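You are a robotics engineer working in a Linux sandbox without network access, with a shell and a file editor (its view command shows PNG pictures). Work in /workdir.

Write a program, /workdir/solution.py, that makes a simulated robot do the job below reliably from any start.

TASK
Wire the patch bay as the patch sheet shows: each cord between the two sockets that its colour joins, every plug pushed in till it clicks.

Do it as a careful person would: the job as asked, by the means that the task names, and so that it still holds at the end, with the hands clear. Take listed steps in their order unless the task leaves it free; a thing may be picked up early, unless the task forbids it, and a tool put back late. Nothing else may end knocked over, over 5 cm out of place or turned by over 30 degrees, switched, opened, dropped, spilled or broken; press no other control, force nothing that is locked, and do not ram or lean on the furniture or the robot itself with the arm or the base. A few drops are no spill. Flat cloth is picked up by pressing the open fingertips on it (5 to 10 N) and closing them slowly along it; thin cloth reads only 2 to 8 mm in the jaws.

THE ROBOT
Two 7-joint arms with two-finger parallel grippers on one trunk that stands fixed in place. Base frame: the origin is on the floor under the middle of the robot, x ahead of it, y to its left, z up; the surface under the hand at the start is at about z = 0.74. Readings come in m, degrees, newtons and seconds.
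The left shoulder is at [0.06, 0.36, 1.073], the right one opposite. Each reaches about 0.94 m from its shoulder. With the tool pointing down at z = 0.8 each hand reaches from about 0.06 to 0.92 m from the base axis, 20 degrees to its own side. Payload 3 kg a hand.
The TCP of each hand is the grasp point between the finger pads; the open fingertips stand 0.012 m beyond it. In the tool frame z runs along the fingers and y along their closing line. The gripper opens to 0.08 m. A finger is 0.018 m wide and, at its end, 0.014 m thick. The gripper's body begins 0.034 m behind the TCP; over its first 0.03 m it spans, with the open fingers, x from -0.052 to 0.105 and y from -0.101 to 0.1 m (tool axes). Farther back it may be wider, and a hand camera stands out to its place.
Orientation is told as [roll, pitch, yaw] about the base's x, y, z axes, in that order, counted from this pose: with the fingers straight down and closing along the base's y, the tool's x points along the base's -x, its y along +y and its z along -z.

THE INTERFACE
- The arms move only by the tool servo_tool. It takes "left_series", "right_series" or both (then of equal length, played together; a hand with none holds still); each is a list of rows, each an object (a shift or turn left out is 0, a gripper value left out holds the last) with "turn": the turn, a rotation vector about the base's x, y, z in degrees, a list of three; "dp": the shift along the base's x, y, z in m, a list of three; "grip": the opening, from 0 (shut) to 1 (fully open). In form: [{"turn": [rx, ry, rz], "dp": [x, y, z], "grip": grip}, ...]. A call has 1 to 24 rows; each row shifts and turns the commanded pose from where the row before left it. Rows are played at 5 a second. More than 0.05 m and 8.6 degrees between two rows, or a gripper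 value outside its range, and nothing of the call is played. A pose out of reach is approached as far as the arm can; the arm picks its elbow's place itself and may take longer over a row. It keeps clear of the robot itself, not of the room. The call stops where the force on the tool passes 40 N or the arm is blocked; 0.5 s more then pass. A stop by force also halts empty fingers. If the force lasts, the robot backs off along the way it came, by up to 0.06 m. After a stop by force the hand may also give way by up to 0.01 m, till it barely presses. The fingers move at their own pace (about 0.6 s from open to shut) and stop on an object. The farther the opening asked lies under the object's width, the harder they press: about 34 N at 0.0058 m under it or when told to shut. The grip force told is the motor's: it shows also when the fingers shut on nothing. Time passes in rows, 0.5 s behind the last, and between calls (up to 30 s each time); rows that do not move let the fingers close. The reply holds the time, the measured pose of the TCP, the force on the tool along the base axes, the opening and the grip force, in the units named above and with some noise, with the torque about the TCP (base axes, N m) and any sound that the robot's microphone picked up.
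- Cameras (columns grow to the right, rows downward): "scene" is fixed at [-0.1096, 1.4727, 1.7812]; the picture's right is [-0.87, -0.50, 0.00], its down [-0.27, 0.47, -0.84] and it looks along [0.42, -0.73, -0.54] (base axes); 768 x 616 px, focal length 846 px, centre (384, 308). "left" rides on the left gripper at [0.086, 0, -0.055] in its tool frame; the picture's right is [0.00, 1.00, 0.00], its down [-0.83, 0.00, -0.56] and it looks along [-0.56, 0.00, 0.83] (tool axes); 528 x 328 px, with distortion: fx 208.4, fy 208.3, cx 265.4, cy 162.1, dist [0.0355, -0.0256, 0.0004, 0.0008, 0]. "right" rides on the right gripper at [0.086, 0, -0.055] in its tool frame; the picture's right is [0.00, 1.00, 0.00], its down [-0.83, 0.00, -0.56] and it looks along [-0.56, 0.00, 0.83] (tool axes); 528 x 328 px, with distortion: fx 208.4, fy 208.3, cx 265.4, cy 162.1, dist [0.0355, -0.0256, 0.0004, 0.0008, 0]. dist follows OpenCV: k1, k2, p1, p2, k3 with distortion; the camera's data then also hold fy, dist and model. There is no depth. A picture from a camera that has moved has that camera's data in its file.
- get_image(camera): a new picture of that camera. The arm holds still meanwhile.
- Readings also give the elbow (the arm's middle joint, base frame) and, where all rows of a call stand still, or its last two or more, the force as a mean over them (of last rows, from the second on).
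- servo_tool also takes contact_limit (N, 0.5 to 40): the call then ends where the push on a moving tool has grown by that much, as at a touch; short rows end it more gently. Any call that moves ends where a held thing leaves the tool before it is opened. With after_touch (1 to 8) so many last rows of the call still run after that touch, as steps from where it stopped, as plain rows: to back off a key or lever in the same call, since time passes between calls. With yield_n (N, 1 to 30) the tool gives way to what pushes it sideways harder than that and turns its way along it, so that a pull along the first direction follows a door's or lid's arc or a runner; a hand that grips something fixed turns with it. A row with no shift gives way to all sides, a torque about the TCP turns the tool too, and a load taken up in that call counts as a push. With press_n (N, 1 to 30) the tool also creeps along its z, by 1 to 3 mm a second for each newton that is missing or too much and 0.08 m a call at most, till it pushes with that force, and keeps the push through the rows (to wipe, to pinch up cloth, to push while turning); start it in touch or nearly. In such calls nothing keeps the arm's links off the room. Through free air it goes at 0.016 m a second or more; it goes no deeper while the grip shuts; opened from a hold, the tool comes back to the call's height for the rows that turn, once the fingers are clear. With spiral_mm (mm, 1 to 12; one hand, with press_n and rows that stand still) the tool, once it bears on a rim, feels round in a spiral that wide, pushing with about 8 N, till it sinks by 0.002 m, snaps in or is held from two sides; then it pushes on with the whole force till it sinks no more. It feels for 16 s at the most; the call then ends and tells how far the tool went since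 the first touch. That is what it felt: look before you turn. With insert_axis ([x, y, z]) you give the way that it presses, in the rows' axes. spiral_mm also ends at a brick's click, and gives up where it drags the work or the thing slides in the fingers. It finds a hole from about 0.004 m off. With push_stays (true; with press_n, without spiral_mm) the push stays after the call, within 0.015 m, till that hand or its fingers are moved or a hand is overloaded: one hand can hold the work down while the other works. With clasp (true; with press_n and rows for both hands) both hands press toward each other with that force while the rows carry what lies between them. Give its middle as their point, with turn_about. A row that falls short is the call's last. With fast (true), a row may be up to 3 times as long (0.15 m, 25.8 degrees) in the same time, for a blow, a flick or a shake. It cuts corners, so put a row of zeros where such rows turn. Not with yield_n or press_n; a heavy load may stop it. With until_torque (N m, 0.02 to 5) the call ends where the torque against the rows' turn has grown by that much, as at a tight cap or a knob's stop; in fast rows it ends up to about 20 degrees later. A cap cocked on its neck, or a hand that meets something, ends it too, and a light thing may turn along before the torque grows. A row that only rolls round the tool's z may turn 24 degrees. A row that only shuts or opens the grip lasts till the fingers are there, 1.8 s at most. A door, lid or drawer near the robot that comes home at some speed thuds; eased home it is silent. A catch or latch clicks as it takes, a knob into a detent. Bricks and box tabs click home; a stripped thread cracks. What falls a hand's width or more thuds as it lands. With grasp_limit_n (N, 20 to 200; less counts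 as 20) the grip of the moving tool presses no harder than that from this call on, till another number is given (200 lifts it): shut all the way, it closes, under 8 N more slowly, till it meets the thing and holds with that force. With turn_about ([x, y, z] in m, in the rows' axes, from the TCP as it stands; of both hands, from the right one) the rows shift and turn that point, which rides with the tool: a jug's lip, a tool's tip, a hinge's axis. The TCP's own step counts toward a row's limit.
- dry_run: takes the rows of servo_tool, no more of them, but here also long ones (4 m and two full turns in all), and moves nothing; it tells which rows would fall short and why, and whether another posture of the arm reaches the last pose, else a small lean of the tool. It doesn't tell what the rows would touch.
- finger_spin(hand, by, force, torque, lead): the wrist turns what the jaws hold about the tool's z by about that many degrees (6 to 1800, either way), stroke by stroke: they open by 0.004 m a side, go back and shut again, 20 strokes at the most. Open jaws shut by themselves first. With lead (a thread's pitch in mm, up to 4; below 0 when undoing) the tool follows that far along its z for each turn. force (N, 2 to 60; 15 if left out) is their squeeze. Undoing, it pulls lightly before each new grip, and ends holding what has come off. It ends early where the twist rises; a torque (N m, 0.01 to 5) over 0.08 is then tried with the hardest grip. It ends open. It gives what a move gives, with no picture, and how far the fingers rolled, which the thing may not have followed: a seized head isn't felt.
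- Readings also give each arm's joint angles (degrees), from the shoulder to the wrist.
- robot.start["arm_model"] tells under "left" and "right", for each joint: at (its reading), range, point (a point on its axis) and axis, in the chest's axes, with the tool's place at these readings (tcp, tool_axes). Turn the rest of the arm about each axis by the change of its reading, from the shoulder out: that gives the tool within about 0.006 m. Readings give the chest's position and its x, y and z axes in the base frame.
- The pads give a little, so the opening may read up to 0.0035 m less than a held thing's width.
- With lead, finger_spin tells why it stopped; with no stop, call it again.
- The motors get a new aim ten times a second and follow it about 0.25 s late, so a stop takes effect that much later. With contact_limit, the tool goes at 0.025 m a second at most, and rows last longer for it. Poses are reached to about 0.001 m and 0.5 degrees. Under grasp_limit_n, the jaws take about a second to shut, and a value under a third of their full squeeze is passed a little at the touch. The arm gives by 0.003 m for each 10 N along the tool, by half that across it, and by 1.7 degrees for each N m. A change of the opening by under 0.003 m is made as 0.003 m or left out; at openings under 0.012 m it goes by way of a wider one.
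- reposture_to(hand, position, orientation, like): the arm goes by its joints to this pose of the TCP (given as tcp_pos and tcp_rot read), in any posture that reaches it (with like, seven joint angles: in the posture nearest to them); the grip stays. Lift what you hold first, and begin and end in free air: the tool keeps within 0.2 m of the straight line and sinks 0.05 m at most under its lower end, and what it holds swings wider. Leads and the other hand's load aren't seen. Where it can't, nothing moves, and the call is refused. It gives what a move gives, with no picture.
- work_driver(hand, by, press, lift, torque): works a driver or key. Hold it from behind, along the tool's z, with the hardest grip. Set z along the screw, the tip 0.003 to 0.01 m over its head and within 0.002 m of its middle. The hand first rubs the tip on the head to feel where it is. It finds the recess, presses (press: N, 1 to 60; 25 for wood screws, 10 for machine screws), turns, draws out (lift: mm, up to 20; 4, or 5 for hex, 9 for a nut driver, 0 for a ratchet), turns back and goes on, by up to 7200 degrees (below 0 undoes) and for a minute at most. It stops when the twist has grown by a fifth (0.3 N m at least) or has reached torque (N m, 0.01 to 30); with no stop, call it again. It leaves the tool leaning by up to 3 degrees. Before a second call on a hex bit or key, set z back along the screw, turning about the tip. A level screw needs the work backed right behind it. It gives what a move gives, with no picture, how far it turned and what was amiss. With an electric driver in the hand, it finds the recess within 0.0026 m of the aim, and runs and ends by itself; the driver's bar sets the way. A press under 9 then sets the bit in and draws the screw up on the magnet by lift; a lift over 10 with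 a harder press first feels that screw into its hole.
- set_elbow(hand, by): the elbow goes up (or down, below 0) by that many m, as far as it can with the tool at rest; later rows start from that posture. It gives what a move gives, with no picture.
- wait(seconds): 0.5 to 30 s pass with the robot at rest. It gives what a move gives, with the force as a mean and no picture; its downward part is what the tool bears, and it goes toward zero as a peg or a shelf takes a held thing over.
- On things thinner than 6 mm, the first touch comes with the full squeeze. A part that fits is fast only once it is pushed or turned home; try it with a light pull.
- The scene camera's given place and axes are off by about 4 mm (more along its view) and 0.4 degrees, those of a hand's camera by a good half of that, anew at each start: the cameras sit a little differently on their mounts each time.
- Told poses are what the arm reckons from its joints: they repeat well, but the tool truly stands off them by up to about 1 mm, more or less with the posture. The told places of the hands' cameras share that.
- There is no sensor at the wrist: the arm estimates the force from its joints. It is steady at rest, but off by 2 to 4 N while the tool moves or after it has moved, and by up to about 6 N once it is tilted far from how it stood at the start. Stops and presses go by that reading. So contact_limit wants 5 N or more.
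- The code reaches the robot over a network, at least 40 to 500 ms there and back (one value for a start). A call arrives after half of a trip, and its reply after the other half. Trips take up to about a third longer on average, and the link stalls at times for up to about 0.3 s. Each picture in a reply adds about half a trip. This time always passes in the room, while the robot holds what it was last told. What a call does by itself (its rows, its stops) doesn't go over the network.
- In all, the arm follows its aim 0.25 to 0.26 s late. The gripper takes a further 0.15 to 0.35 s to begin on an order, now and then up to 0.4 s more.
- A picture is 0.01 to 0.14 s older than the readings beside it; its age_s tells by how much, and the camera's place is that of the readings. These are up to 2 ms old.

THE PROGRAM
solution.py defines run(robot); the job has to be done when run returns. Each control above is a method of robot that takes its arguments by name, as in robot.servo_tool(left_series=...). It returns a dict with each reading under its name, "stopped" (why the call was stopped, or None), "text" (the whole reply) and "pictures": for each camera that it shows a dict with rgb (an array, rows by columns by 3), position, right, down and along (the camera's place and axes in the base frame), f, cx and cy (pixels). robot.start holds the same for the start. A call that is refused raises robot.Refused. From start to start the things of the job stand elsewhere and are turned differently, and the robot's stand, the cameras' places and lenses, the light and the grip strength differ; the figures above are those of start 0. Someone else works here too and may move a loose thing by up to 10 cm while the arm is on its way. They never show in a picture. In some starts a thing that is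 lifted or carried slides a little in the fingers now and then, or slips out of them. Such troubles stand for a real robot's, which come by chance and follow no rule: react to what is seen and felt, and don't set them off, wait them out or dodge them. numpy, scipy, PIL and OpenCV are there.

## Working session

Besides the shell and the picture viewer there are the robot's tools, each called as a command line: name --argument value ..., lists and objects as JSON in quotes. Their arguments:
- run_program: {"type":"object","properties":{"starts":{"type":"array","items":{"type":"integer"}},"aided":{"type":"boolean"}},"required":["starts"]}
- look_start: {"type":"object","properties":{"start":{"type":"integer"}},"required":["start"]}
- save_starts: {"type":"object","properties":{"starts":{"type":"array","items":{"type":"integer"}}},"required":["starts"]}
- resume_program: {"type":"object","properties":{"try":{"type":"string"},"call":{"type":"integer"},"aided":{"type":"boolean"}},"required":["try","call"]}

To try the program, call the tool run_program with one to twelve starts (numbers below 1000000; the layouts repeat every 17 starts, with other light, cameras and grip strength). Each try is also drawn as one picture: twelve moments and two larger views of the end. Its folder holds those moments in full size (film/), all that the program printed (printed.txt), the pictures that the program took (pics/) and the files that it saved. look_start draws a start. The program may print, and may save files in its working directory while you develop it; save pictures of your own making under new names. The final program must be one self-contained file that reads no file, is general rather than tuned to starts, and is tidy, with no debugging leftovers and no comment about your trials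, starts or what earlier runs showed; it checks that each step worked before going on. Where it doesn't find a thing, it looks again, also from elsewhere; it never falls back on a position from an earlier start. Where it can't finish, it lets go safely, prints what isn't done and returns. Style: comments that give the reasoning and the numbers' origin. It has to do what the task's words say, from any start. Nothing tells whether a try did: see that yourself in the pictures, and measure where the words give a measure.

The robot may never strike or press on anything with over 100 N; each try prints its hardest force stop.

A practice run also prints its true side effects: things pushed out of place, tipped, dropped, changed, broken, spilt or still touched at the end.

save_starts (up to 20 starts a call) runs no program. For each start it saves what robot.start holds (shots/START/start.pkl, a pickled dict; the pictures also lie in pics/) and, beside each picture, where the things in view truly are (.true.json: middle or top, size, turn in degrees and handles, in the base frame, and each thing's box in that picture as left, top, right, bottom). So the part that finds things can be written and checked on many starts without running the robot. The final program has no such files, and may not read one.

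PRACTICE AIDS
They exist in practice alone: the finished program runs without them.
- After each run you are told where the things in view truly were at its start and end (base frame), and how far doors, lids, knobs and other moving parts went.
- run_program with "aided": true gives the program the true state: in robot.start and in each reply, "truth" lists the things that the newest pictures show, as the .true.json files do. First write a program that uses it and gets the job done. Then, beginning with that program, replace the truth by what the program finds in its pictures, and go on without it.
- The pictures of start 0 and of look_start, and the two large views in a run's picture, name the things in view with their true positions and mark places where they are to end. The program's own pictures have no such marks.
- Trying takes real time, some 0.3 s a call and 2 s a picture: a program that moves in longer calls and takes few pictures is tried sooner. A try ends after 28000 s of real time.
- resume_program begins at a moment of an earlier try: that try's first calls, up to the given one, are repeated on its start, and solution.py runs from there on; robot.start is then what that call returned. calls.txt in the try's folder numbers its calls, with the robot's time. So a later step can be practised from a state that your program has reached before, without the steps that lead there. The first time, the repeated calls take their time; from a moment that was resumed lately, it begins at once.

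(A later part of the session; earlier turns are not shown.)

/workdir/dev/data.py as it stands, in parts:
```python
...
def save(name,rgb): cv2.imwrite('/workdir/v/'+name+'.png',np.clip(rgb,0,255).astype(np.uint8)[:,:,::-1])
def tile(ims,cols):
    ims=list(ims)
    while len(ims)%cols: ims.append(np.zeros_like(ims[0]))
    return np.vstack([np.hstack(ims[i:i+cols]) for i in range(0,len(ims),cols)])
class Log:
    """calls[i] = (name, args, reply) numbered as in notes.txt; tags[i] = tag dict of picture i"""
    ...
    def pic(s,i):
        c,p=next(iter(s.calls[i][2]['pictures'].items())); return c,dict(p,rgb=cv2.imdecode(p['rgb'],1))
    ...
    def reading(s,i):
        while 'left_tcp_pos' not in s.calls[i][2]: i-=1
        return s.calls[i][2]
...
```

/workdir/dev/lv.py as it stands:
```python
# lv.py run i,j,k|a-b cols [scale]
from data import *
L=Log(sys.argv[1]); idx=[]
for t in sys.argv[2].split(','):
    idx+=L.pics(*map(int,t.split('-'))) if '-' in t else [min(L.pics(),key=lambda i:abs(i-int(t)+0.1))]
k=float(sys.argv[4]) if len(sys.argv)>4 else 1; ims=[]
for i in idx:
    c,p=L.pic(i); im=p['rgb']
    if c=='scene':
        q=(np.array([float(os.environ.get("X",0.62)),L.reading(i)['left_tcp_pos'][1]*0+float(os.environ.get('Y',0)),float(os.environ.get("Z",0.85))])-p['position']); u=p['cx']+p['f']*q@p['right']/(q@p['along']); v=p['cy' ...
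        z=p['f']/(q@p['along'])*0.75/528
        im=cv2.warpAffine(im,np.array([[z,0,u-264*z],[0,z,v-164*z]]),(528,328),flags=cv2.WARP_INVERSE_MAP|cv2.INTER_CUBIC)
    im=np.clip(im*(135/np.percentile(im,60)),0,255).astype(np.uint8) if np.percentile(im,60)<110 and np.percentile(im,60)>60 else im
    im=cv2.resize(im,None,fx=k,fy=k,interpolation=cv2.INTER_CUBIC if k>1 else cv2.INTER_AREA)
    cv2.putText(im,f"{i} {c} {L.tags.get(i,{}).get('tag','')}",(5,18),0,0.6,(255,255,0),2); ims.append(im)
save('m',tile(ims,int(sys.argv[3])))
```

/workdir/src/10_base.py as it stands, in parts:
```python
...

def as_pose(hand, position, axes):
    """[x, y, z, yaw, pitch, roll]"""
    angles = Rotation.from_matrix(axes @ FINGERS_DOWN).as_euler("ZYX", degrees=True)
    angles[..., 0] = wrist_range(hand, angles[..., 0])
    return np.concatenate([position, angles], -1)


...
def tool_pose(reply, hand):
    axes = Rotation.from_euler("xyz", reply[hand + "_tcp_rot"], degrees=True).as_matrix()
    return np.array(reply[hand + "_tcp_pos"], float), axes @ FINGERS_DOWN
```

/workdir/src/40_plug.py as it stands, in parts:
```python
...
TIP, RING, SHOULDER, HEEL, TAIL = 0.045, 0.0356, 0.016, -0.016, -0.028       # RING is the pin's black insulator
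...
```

```bash
cd /workdir && sed -n '/#524 /,$p' runs/028_start104/notes.txt | cut -c1-220; sed -n '/#523 /,$p' runs/028_start104/notes.txt | cut -c1-220 | head -50
```

```text
#523 t1320   stop/sound stopped in row 7 (right hand): the force on the tool changed by as much as was asked; the commanded pose now lies on the row's line, as far along as the tool got None
#523 t1320 short right [0.3848 -0.0787 1.1 177.3 14.0 -0.4000] [0.3998 -0.0997 1.1 180.0 20.0 0.0000] [35.0 -27.3 8.5 145.2 -7.4 51.9 -130.4]
#523 t1320 PRINT Trying again: the right hand did not arrive (stopped in row 7 (right hand): the force on the tool changed by as much as was asked; the commanded pose now lies on the row's line, as far along as the tool 
#542 t1380 hanging (([-38.9 28.1 -17.1], [-0.2583 -0.3273 -0.9090], 0.624))
#542 t1380 hanging (([-38.8 28.1 -17.2], [-0.2568 -0.3285 -0.9089], 0.627))
#542 t1380 PRINT Trying again: the yellow cord hangs in the hand's way.
#563 t1437 hanging (([-47.1 11.6 -16.9], [-0.1082 -0.4004 -0.9099], 0.598))
#563 t1437 hanging (([-47.0 11.7 -16.6], [-0.1042 -0.3983 -0.9113], 0.597))
#563 t1437 PRINT Trying again: the yellow cord hangs in the hand's way.
#584 t1499 hanging (([-31.5 37.4 -18.0], [-0.3418 -0.2571 -0.9039], 0.615))
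#584 t1499 hanging (([-31.6 37.4 -18.1], [-0.3409 -0.2562 -0.9045], 0.621))
#584 t1499 PRINT Trying again: the yellow cord hangs in the hand's way.
#605 t1559 hanging (([-42.7 22.5 -17.5], [-0.2062 -0.3622 -0.9090], 0.598))
#605 t1559 hanging (([-42.7 22.5 -17.6], [-0.2065 -0.3637 -0.9083], 0.605))
#605 t1559 PRINT Trying again: the yellow cord hangs in the hand's way.
#630 t1621 pick yellow (0.698, 0.663) [0.4014 -0.0935 0.7470] right [154.1 -16.0 0.0001] -74 0.028 0.622 None False 0 False
#633 t1630 close 0.659 [-2.3 0.7209 0.0003] 0.461
#636 t1635 grip 0.0129
#653 t1680 hanging (([-23.0 54.3 -22.4], [-0.4258 -0.0621 -0.9027], 0.641))
#653 t1680 hanging (([-22.9 54.3 -22.5], [-0.4202 -0.0636 -0.9052], 0.64))
#653 t1680 PRINT Trying again: the yellow cord hangs in the hand's way.
#674 t1741 hanging (([-42.6 40.7 -21.5], [-0.3650 -0.2227 -0.9040], 0.617))
#674 t1741 hanging (([-42.4 40.6 -21.7], [-0.3686 -0.2191 -0.9034], 0.621))
#674 t1741 PRINT Trying again: the yellow cord hangs in the hand's way.
#695 t1798 hanging (([-54.9 19.8 -21.4], [-0.2457 -0.3407 -0.9075], 0.598))
#695 t1798 hanging (([-54.7 19.1 -22.1], [-0.2488 -0.3409 -0.9066], 0.604))
#695 t1798 PRINT Trying again: the yellow cord hangs in the hand's way.
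#716 t1860 hanging (([-31.2 49.6 -23.0], [-0.4099 -0.1275 -0.9032], 0.619))
#716 t1860 hanging (([-31.1 49.6 -23.2], [-0.4017 -0.1293 -0.9066], 0.612))
#716 t1860 PRINT Trying again: the yellow cord hangs in the hand's way.
#716 t1860 real 4062 s
```

```bash
cd /workdir && Y=0.12 python dev/lv.py 028_start104 359,360,366,371,376,381,383,384,398,399,417 3
```

```text
(no output)
```

View /workdir/v/m.png

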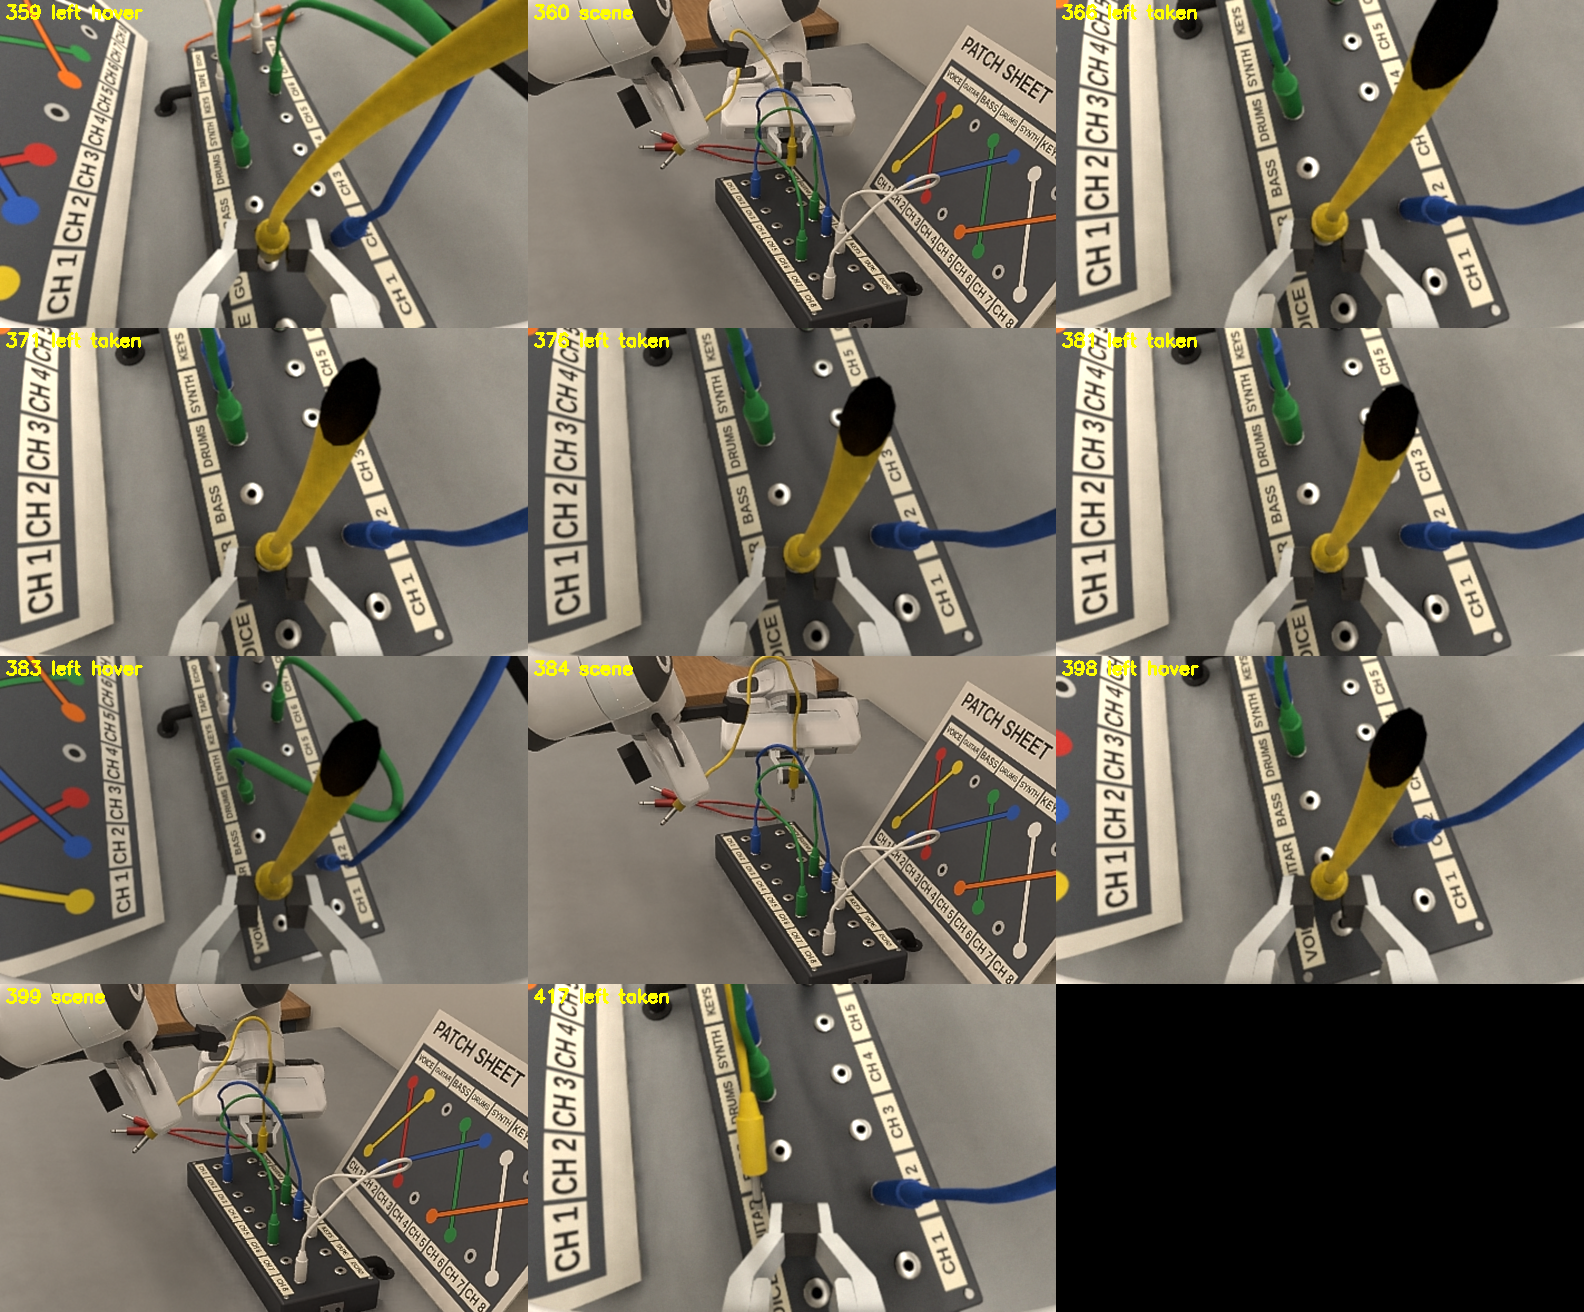

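```bash
cd /workdir && cat dev/data.py && cat > dev/ov.py <<'E'
# ov.py run i,j : zoom on the held plug with the believed outline
from data import *
L=Log(sys.argv[1]); ims=[]
for i in map(int,sys.argv[2].split(',')):
    c,p=L.pic(i); r=L.reading(i)
    j=max(k for k in L.tags if k<=i); t=L.tags[j]; hand=L.pic(j)[0]
    tcp,T=tool_pose(r,hand); mid=tcp+T@t['middle']; pin=T@t['pin']
    def pr(P):
        q=P-p['position']; return np.array([p['cx']+p['f']*q@p['right']/(q@p['along']),p['cy']+p['f']*q@p['down']/(q@p['along'])])
    u,v=pr(mid); z=0.22 if c=='scene' else 0.45
    im=cv2.warpAffine(p['rgb'],np.array([[z,0,u-200*z],[0,z,v-200*z]]),(400,400),flags=cv2.WARP_INVERSE_MAP|cv2.INTER_CUBIC)
    for s in (TIP,SHOULDER,HEEL,TAIL):
        a=(pr(mid+s*pin)-[u,v])/z+200; cv2.circle(im,tuple(np.round(a).astype(int)),3,(255,0,255),1)
    cv2.putText(im,f"{i} {t['tag']}",(5,18),0,0.6,(255,255,0),2); ims.append(im)
save('m',tile(ims,4))
E
grep -n "get_image" runs/028_start104/calls.txt | sed -n '1,200p' | awk '{print $1}' | cut -d: -f2 | tr '\n' ' ' | cut -c1-600; python dev/ov.py 028_start104 103,291,359,360,366,371,381,383,384,398,399
```

```text
import pickle,glob,os,sys
import numpy as np, cv2
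np.set_printoptions(precision=4,suppress=True,linewidth=170)
def source(upto='99'):
    g={}
    exec(compile(''.join(open(f).read() for f in sorted(glob.glob('/workdir/src/*.py')) if os.path.basename(f)[:2]<=upto),'sol','exec'),g); return g
from scipy.spatial.transform import Rotation
def survey(s,G):
    d=glob.glob(f'/workdir/runs/00[67]_start{s}')[0]; out=[]
    st=pickle.load(open(f'/workdir/shots/{s}/start.pkl','rb'))
    for f in sorted(glob.glob(d+'/shot*.pkl')):
        p=pickle.load(open(f,'rb')); h=p['cam']
        v0=G['View'](st['pictures'][h],h,st,np.zeros(6)); v=G['View'](p,h,st,np.zeros(6))
        T=v.axes.T@v0.axes@v0.tool; t=v.place+v.axes.T@v0.axes@(v0.tcp-v0.place)
        rd={h+'_tcp_pos':t,h+'_tcp_rot':Rotation.from_matrix(T@G['FINGERS_DOWN']).as_euler('xyz',degrees=True),h+'_gripper_width':0.08}
        v=G['View'](p,h,rd,np.zeros(6)); v.tag=p['tag']; v.truth=p['read']['truth']; out.append(v)
    return out
def save(name,rgb): cv2.imwrite('/workdir/v/'+name+'.png',np.clip(rgb,0,255).astype(np.uint8)[:,:,::-1])
def tile(ims,cols):
    ims=list(ims)
    while len(ims)%cols: ims.append(np.zeros_like(ims[0]))
    return np.vstack([np.hstack(ims[i:i+cols]) for i in range(0,len(ims),cols)])
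class Log:
    """calls[i] = (name, args, reply) numbered as in notes.txt; tags[i] = tag dict of picture i"""
    def __init__(s,run):
        s.dir=glob.glob(f'/workdir/runs/{run}*')[0]; s.calls=[]; s.tags={}
        with open(s.dir+'/log.pkl','rb') as f:
            while True:
                try: c=pickle.load(f)
                except Exception: break
                if c[0]=='tag': s.tags[len(s.calls)-1]=c[1]
                else: s.calls.append(c)
    def pic(s,i):
        c,p=next(iter(s.calls[i][2]['pictures'].items())); return c,dict(p,rgb=cv2.imdecode(p['rgb'],1))
    def pics(s,a=1,b=10**6): return [i for i in range(max(a,1),min(b+1,len(s.calls))) if s.calls[i][0]=='get_image']
    def reading(s,i):
        while 'left_tcp_pos' not in s.calls[i][2]: i-=1
        return s.calls[i][2]
    def view(s,i,G,mounts=None):
        c,p=s.pic(i); return G['View'](p,c,s.reading(i),mounts[c] if mounts else np.zeros(6))
    def job(s,G):
        """replay the survey"""
        class Fake:
            start=s.calls[0][2]; Refused=KeyError; n=0
            def __getattr__(f,name):
                def call(**k):
                    f.n+=1; nm,a,r=s.calls[f.n]
                    assert nm==name,(f.n,nm,name)
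                    return dict(r,pictures={c:dict(p,rgb=cv2.imdecode(p['rgb'],1)) for c,p in r['pictures'].items()})
                return call
            def tag(f,*a): pass
        j=G['Job'](Fake()); j.survey(); return j
def bulk(G,arm,q):
    """spheres (centres, radii, names) of forearm and wrist"""
    P,A,tcp,T=[x[0] for x in arm.forward(np.asarray(q,float)[None])]
    el,w=P[3],P[5]; f=A[4]*np.sign(A[4]@(w-el)); z=T[:,2]; a7=tcp+z*((w-tcp)@z)
    C=[w-f*t for t in np.linspace(.2,.38,5)]+[w-f*t+A[5]*.085 for t in np.linspace(0,.2,7)]+[w+A[5]*t for t in (.04,0.0)]+[(w+a7)/2,a7-z*.01,a7+z*.04]
    return np.array(C),np.array([.06]*5+list(np.linspace(.066,.04,7))+[.055]*2+[.05,.048,.064]),['fore']*5+['plate']*7+['wrist']*5,tcp,T
def arm_gap(G,arms,q,w):
    B={h:bulk(G,arms[h],q[h]) for h in arms}; best=(9,'')
    d=np.linalg.norm(B['left'][0][:,None]-B['right'][0],axis=2)-B['left'][1][:,None]-B['right'][1]; best=(d.min(),'arms')
    for h,o in(('left','right'),('right','left')):
        C,R,N,_,_=B[h]; boxes=G['hand_boxes'](w[o])
        d=G['distances']((C-B[o][3])@B[o][4],boxes)-R; best=min(best,(d.min(),h[0]+N[d.argmin()]))
        pts=np.concatenate([m+(G['grid']((-1,1),(-1,0,1),(-1,1)).reshape(-1,3)*hf)@ax.T for m,hf,ax in G['hand_boxes'](w[h])]); pts=np.r_[pts,pts*[1,-1,1]]
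        best=min(best,(G['distances']((pts@B[h][4].T+B[h][3]-B[o][3])@B[o][4],boxes).min(),'hands'))
    return best
def state(run,G,L=None):
    """(bay, sheet, mounts, wiring) of a run, cached"""
    f=f'/workdir/dev/cache/{run}.pkl'; os.makedirs('/workdir/dev/cache',exist_ok=True)
    if not os.path.exists(f):
        G['note']=lambda*a:0; j=(L or Log(run)).job(G)
        pickle.dump((j.bay.origin,j.bay.yaw,j.sheet.__dict__,j.rig.mounts,j.wiring),open(f,'wb'))
    o,y,sd,m,w=pickle.load(open(f,'rb')); s=G['Sheet'].__new__(G['Sheet']); s.__dict__.update(sd)
    return G['Bay'](*o,y),s,m,w
def notes(run):
    import re
    return [(int(m[1]),m[2]) for l in open(f'/workdir/runs/{run}/notes.txt') if (m:=re.match(r'#(\d+) t\d+ (.*)',l))]
3 6 8 10 13 15 18 21 23 26 27 31 33 35 37 40 44 52 53 55 56 62 64 71 72 103 108 116 117 124 130 132 134 137 139 143 147 154 155 157 158 175 176 178 179 186 188 195 196 204 212 213 222 224 226 229 231 234 238 247 248 250 251 257 259 266 267 291 299 300 310 316 318 320 323 325 328 332 341 342 344 345 350 352 359 360 366 371 376 381 383 384 398 399 417 435 436 438 439 456 457 459 460 477 479 481 484 486 489 493 507 508 510 511 518 520 537 538 540 541 558 559 561 562 579 580 582 583 600 601 603 604 621 623 625 628 630 633 637 648 649 651 652 669 670 672 673 690 691 693 694 711 712 714 715 Traceback (most recent call last):
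  File "/workdir/dev/ov.py", line 7, in <module>
    tcp,T=tool_pose(r,hand); mid=tcp+T@t['middle']; pin=T@t['pin']
          ^^^^^^^^^
NameError: name 'tool_pose' is not defined
```

View /workdir/v/m.png

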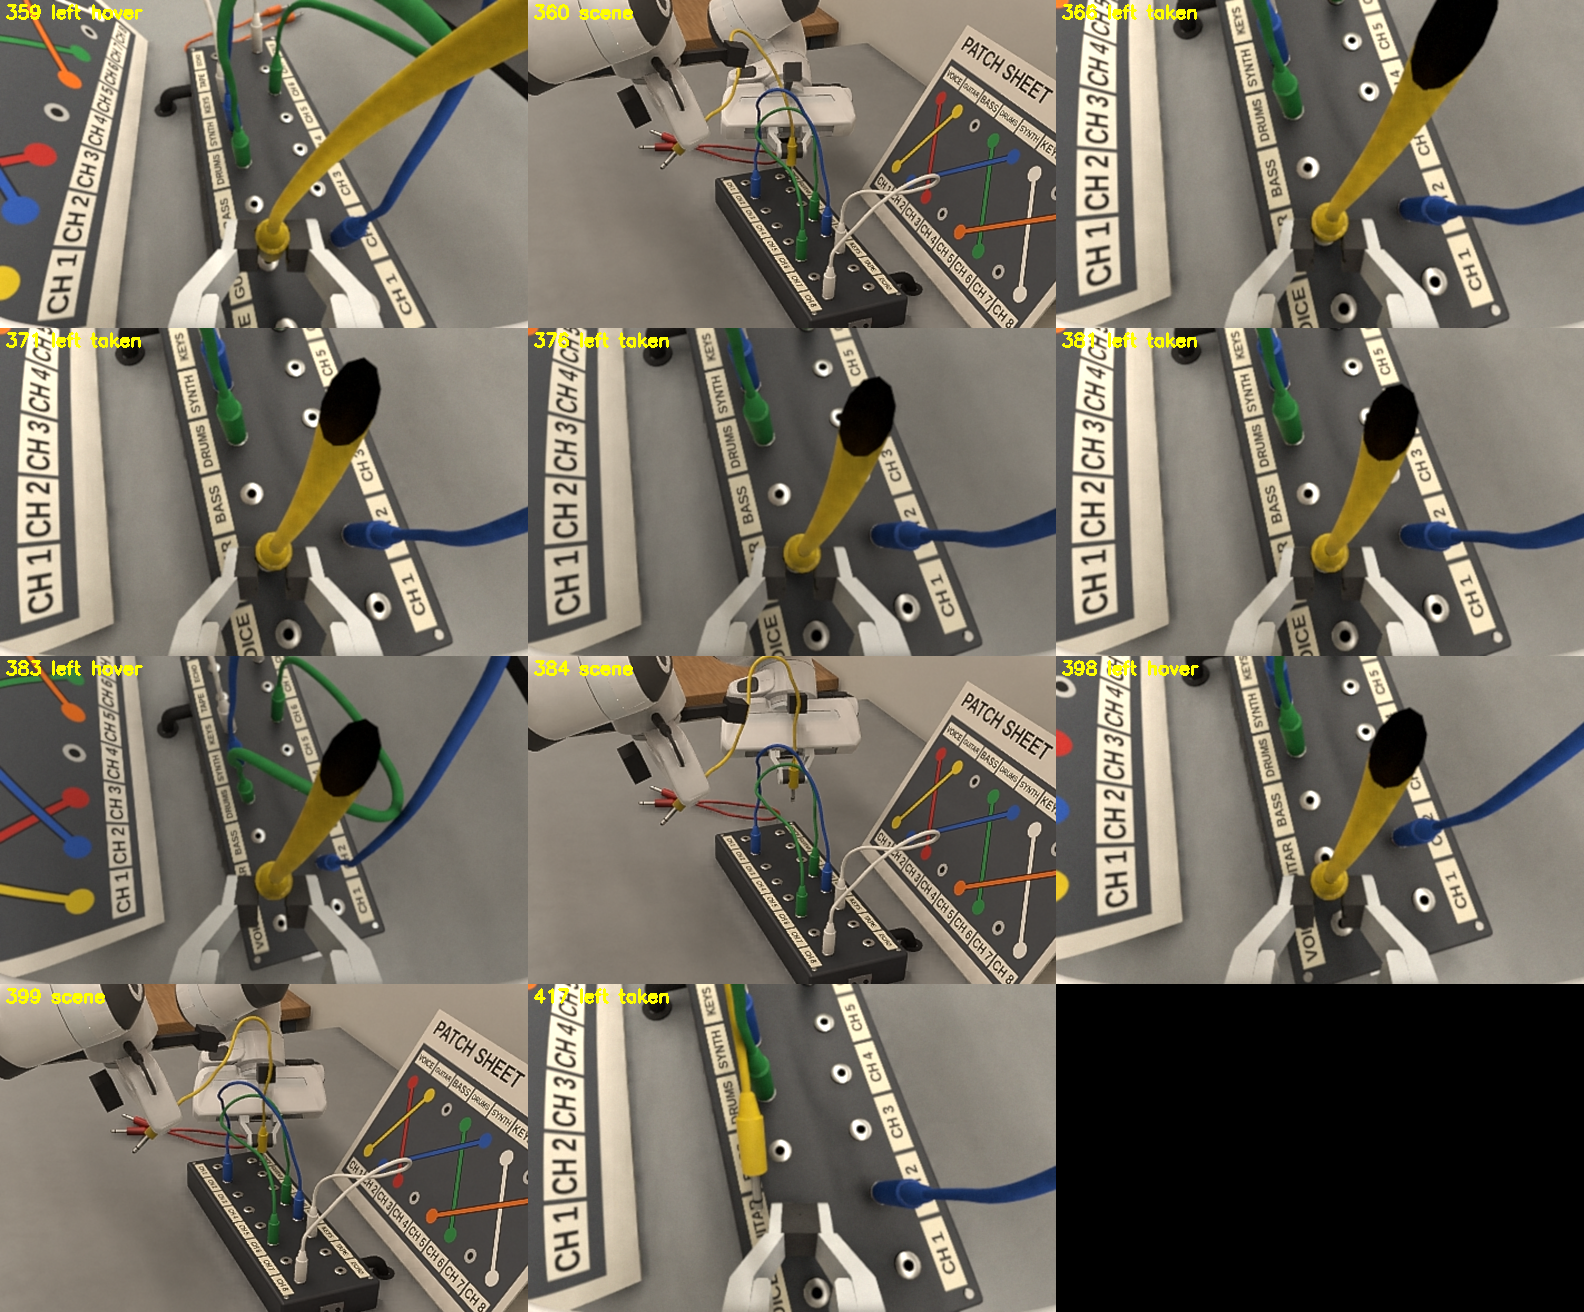

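```bash
cd /workdir && sed -i 's/^L=Log(sys.argv\[1\]); ims=\[\]/globals().update({k:v for k,v in source("60").items() if k in ("tool_pose","TIP","SHOULDER","HEEL","TAIL")})\nL=Log(sys.argv[1]); ims=[]/' dev/ov.py && python dev/ov.py 028_start104 103,108,291,359,360,366,371,381,383,384,398,399
```

```text
(no output)
```

View /workdir/v/m.png

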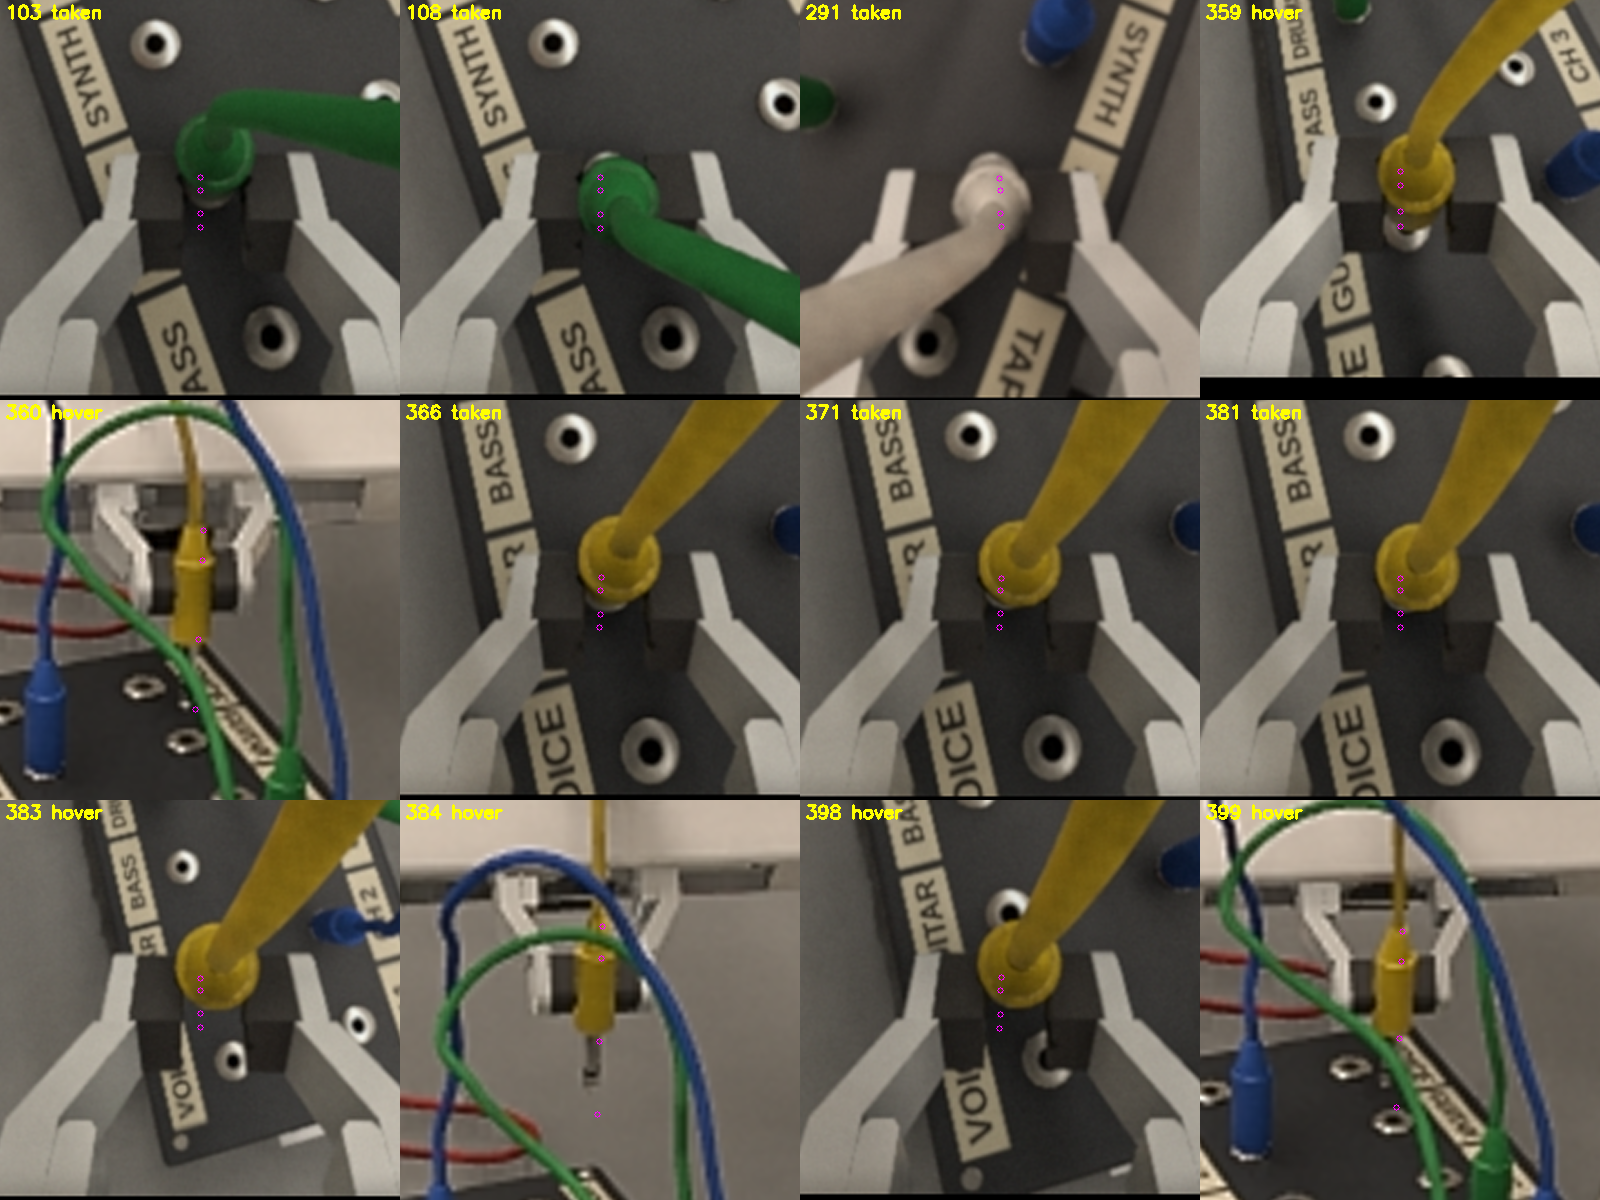

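```bash
cd /workdir && cat dev/xtest.py; python dev/lv.py 028_start104 537,540,558,561,648,651 3
```

```text
# xtest.py run:colour ... : the pictures before a pick, and the evidence of that colour
from data import *
G=source(); G['note']=lambda*a:0
ims=[]
for a in sys.argv[1:]:
    run,_,c=a.partition(':'); L=Log(run); bay,sheet,mounts,wiring=state(run,G,L)
    i,t=[(i,t) for i,t in notes(run) if t.startswith('pick '+c)][0]
    spot=np.array(t.split('[')[1].split(']')[0].split(),float)
    views=[L.view(k,G,mounts) for k in L.pics(1,i)[-2:]]
    for v in views: G['add_evidence'](v,bay,sheet)
    pts=G['trace_cords'](*views)[c]; mid=np.median(pts,0)
    for v in views:
        u,w=v.project(mid); M=np.array([[.33,0,u-70],[0,.33,w-70]])
        f=lambda im:cv2.warpAffine(im,M,(420,420),flags=cv2.WARP_INVERSE_MAP|cv2.INTER_CUBIC)
        rgb=f(np.float32(v.rgb*140/np.percentile(v.rgb,60))); e=f(v.evidence[c])
        ev=np.stack([(e>0)*120+(e>.3)*60+(e>.6)*70]*3,-1).astype(np.float32)
        q=(v.project(spot)-[u-70,w-70])/.33; cv2.circle(rgb,tuple(int(x) for x in q),14,(255,0,255),1)
        cv2.putText(rgb,a,(5,15),0,0.5,(255,255,0),1); ims+=[rgb,ev]
save('m',tile(ims,4))
```

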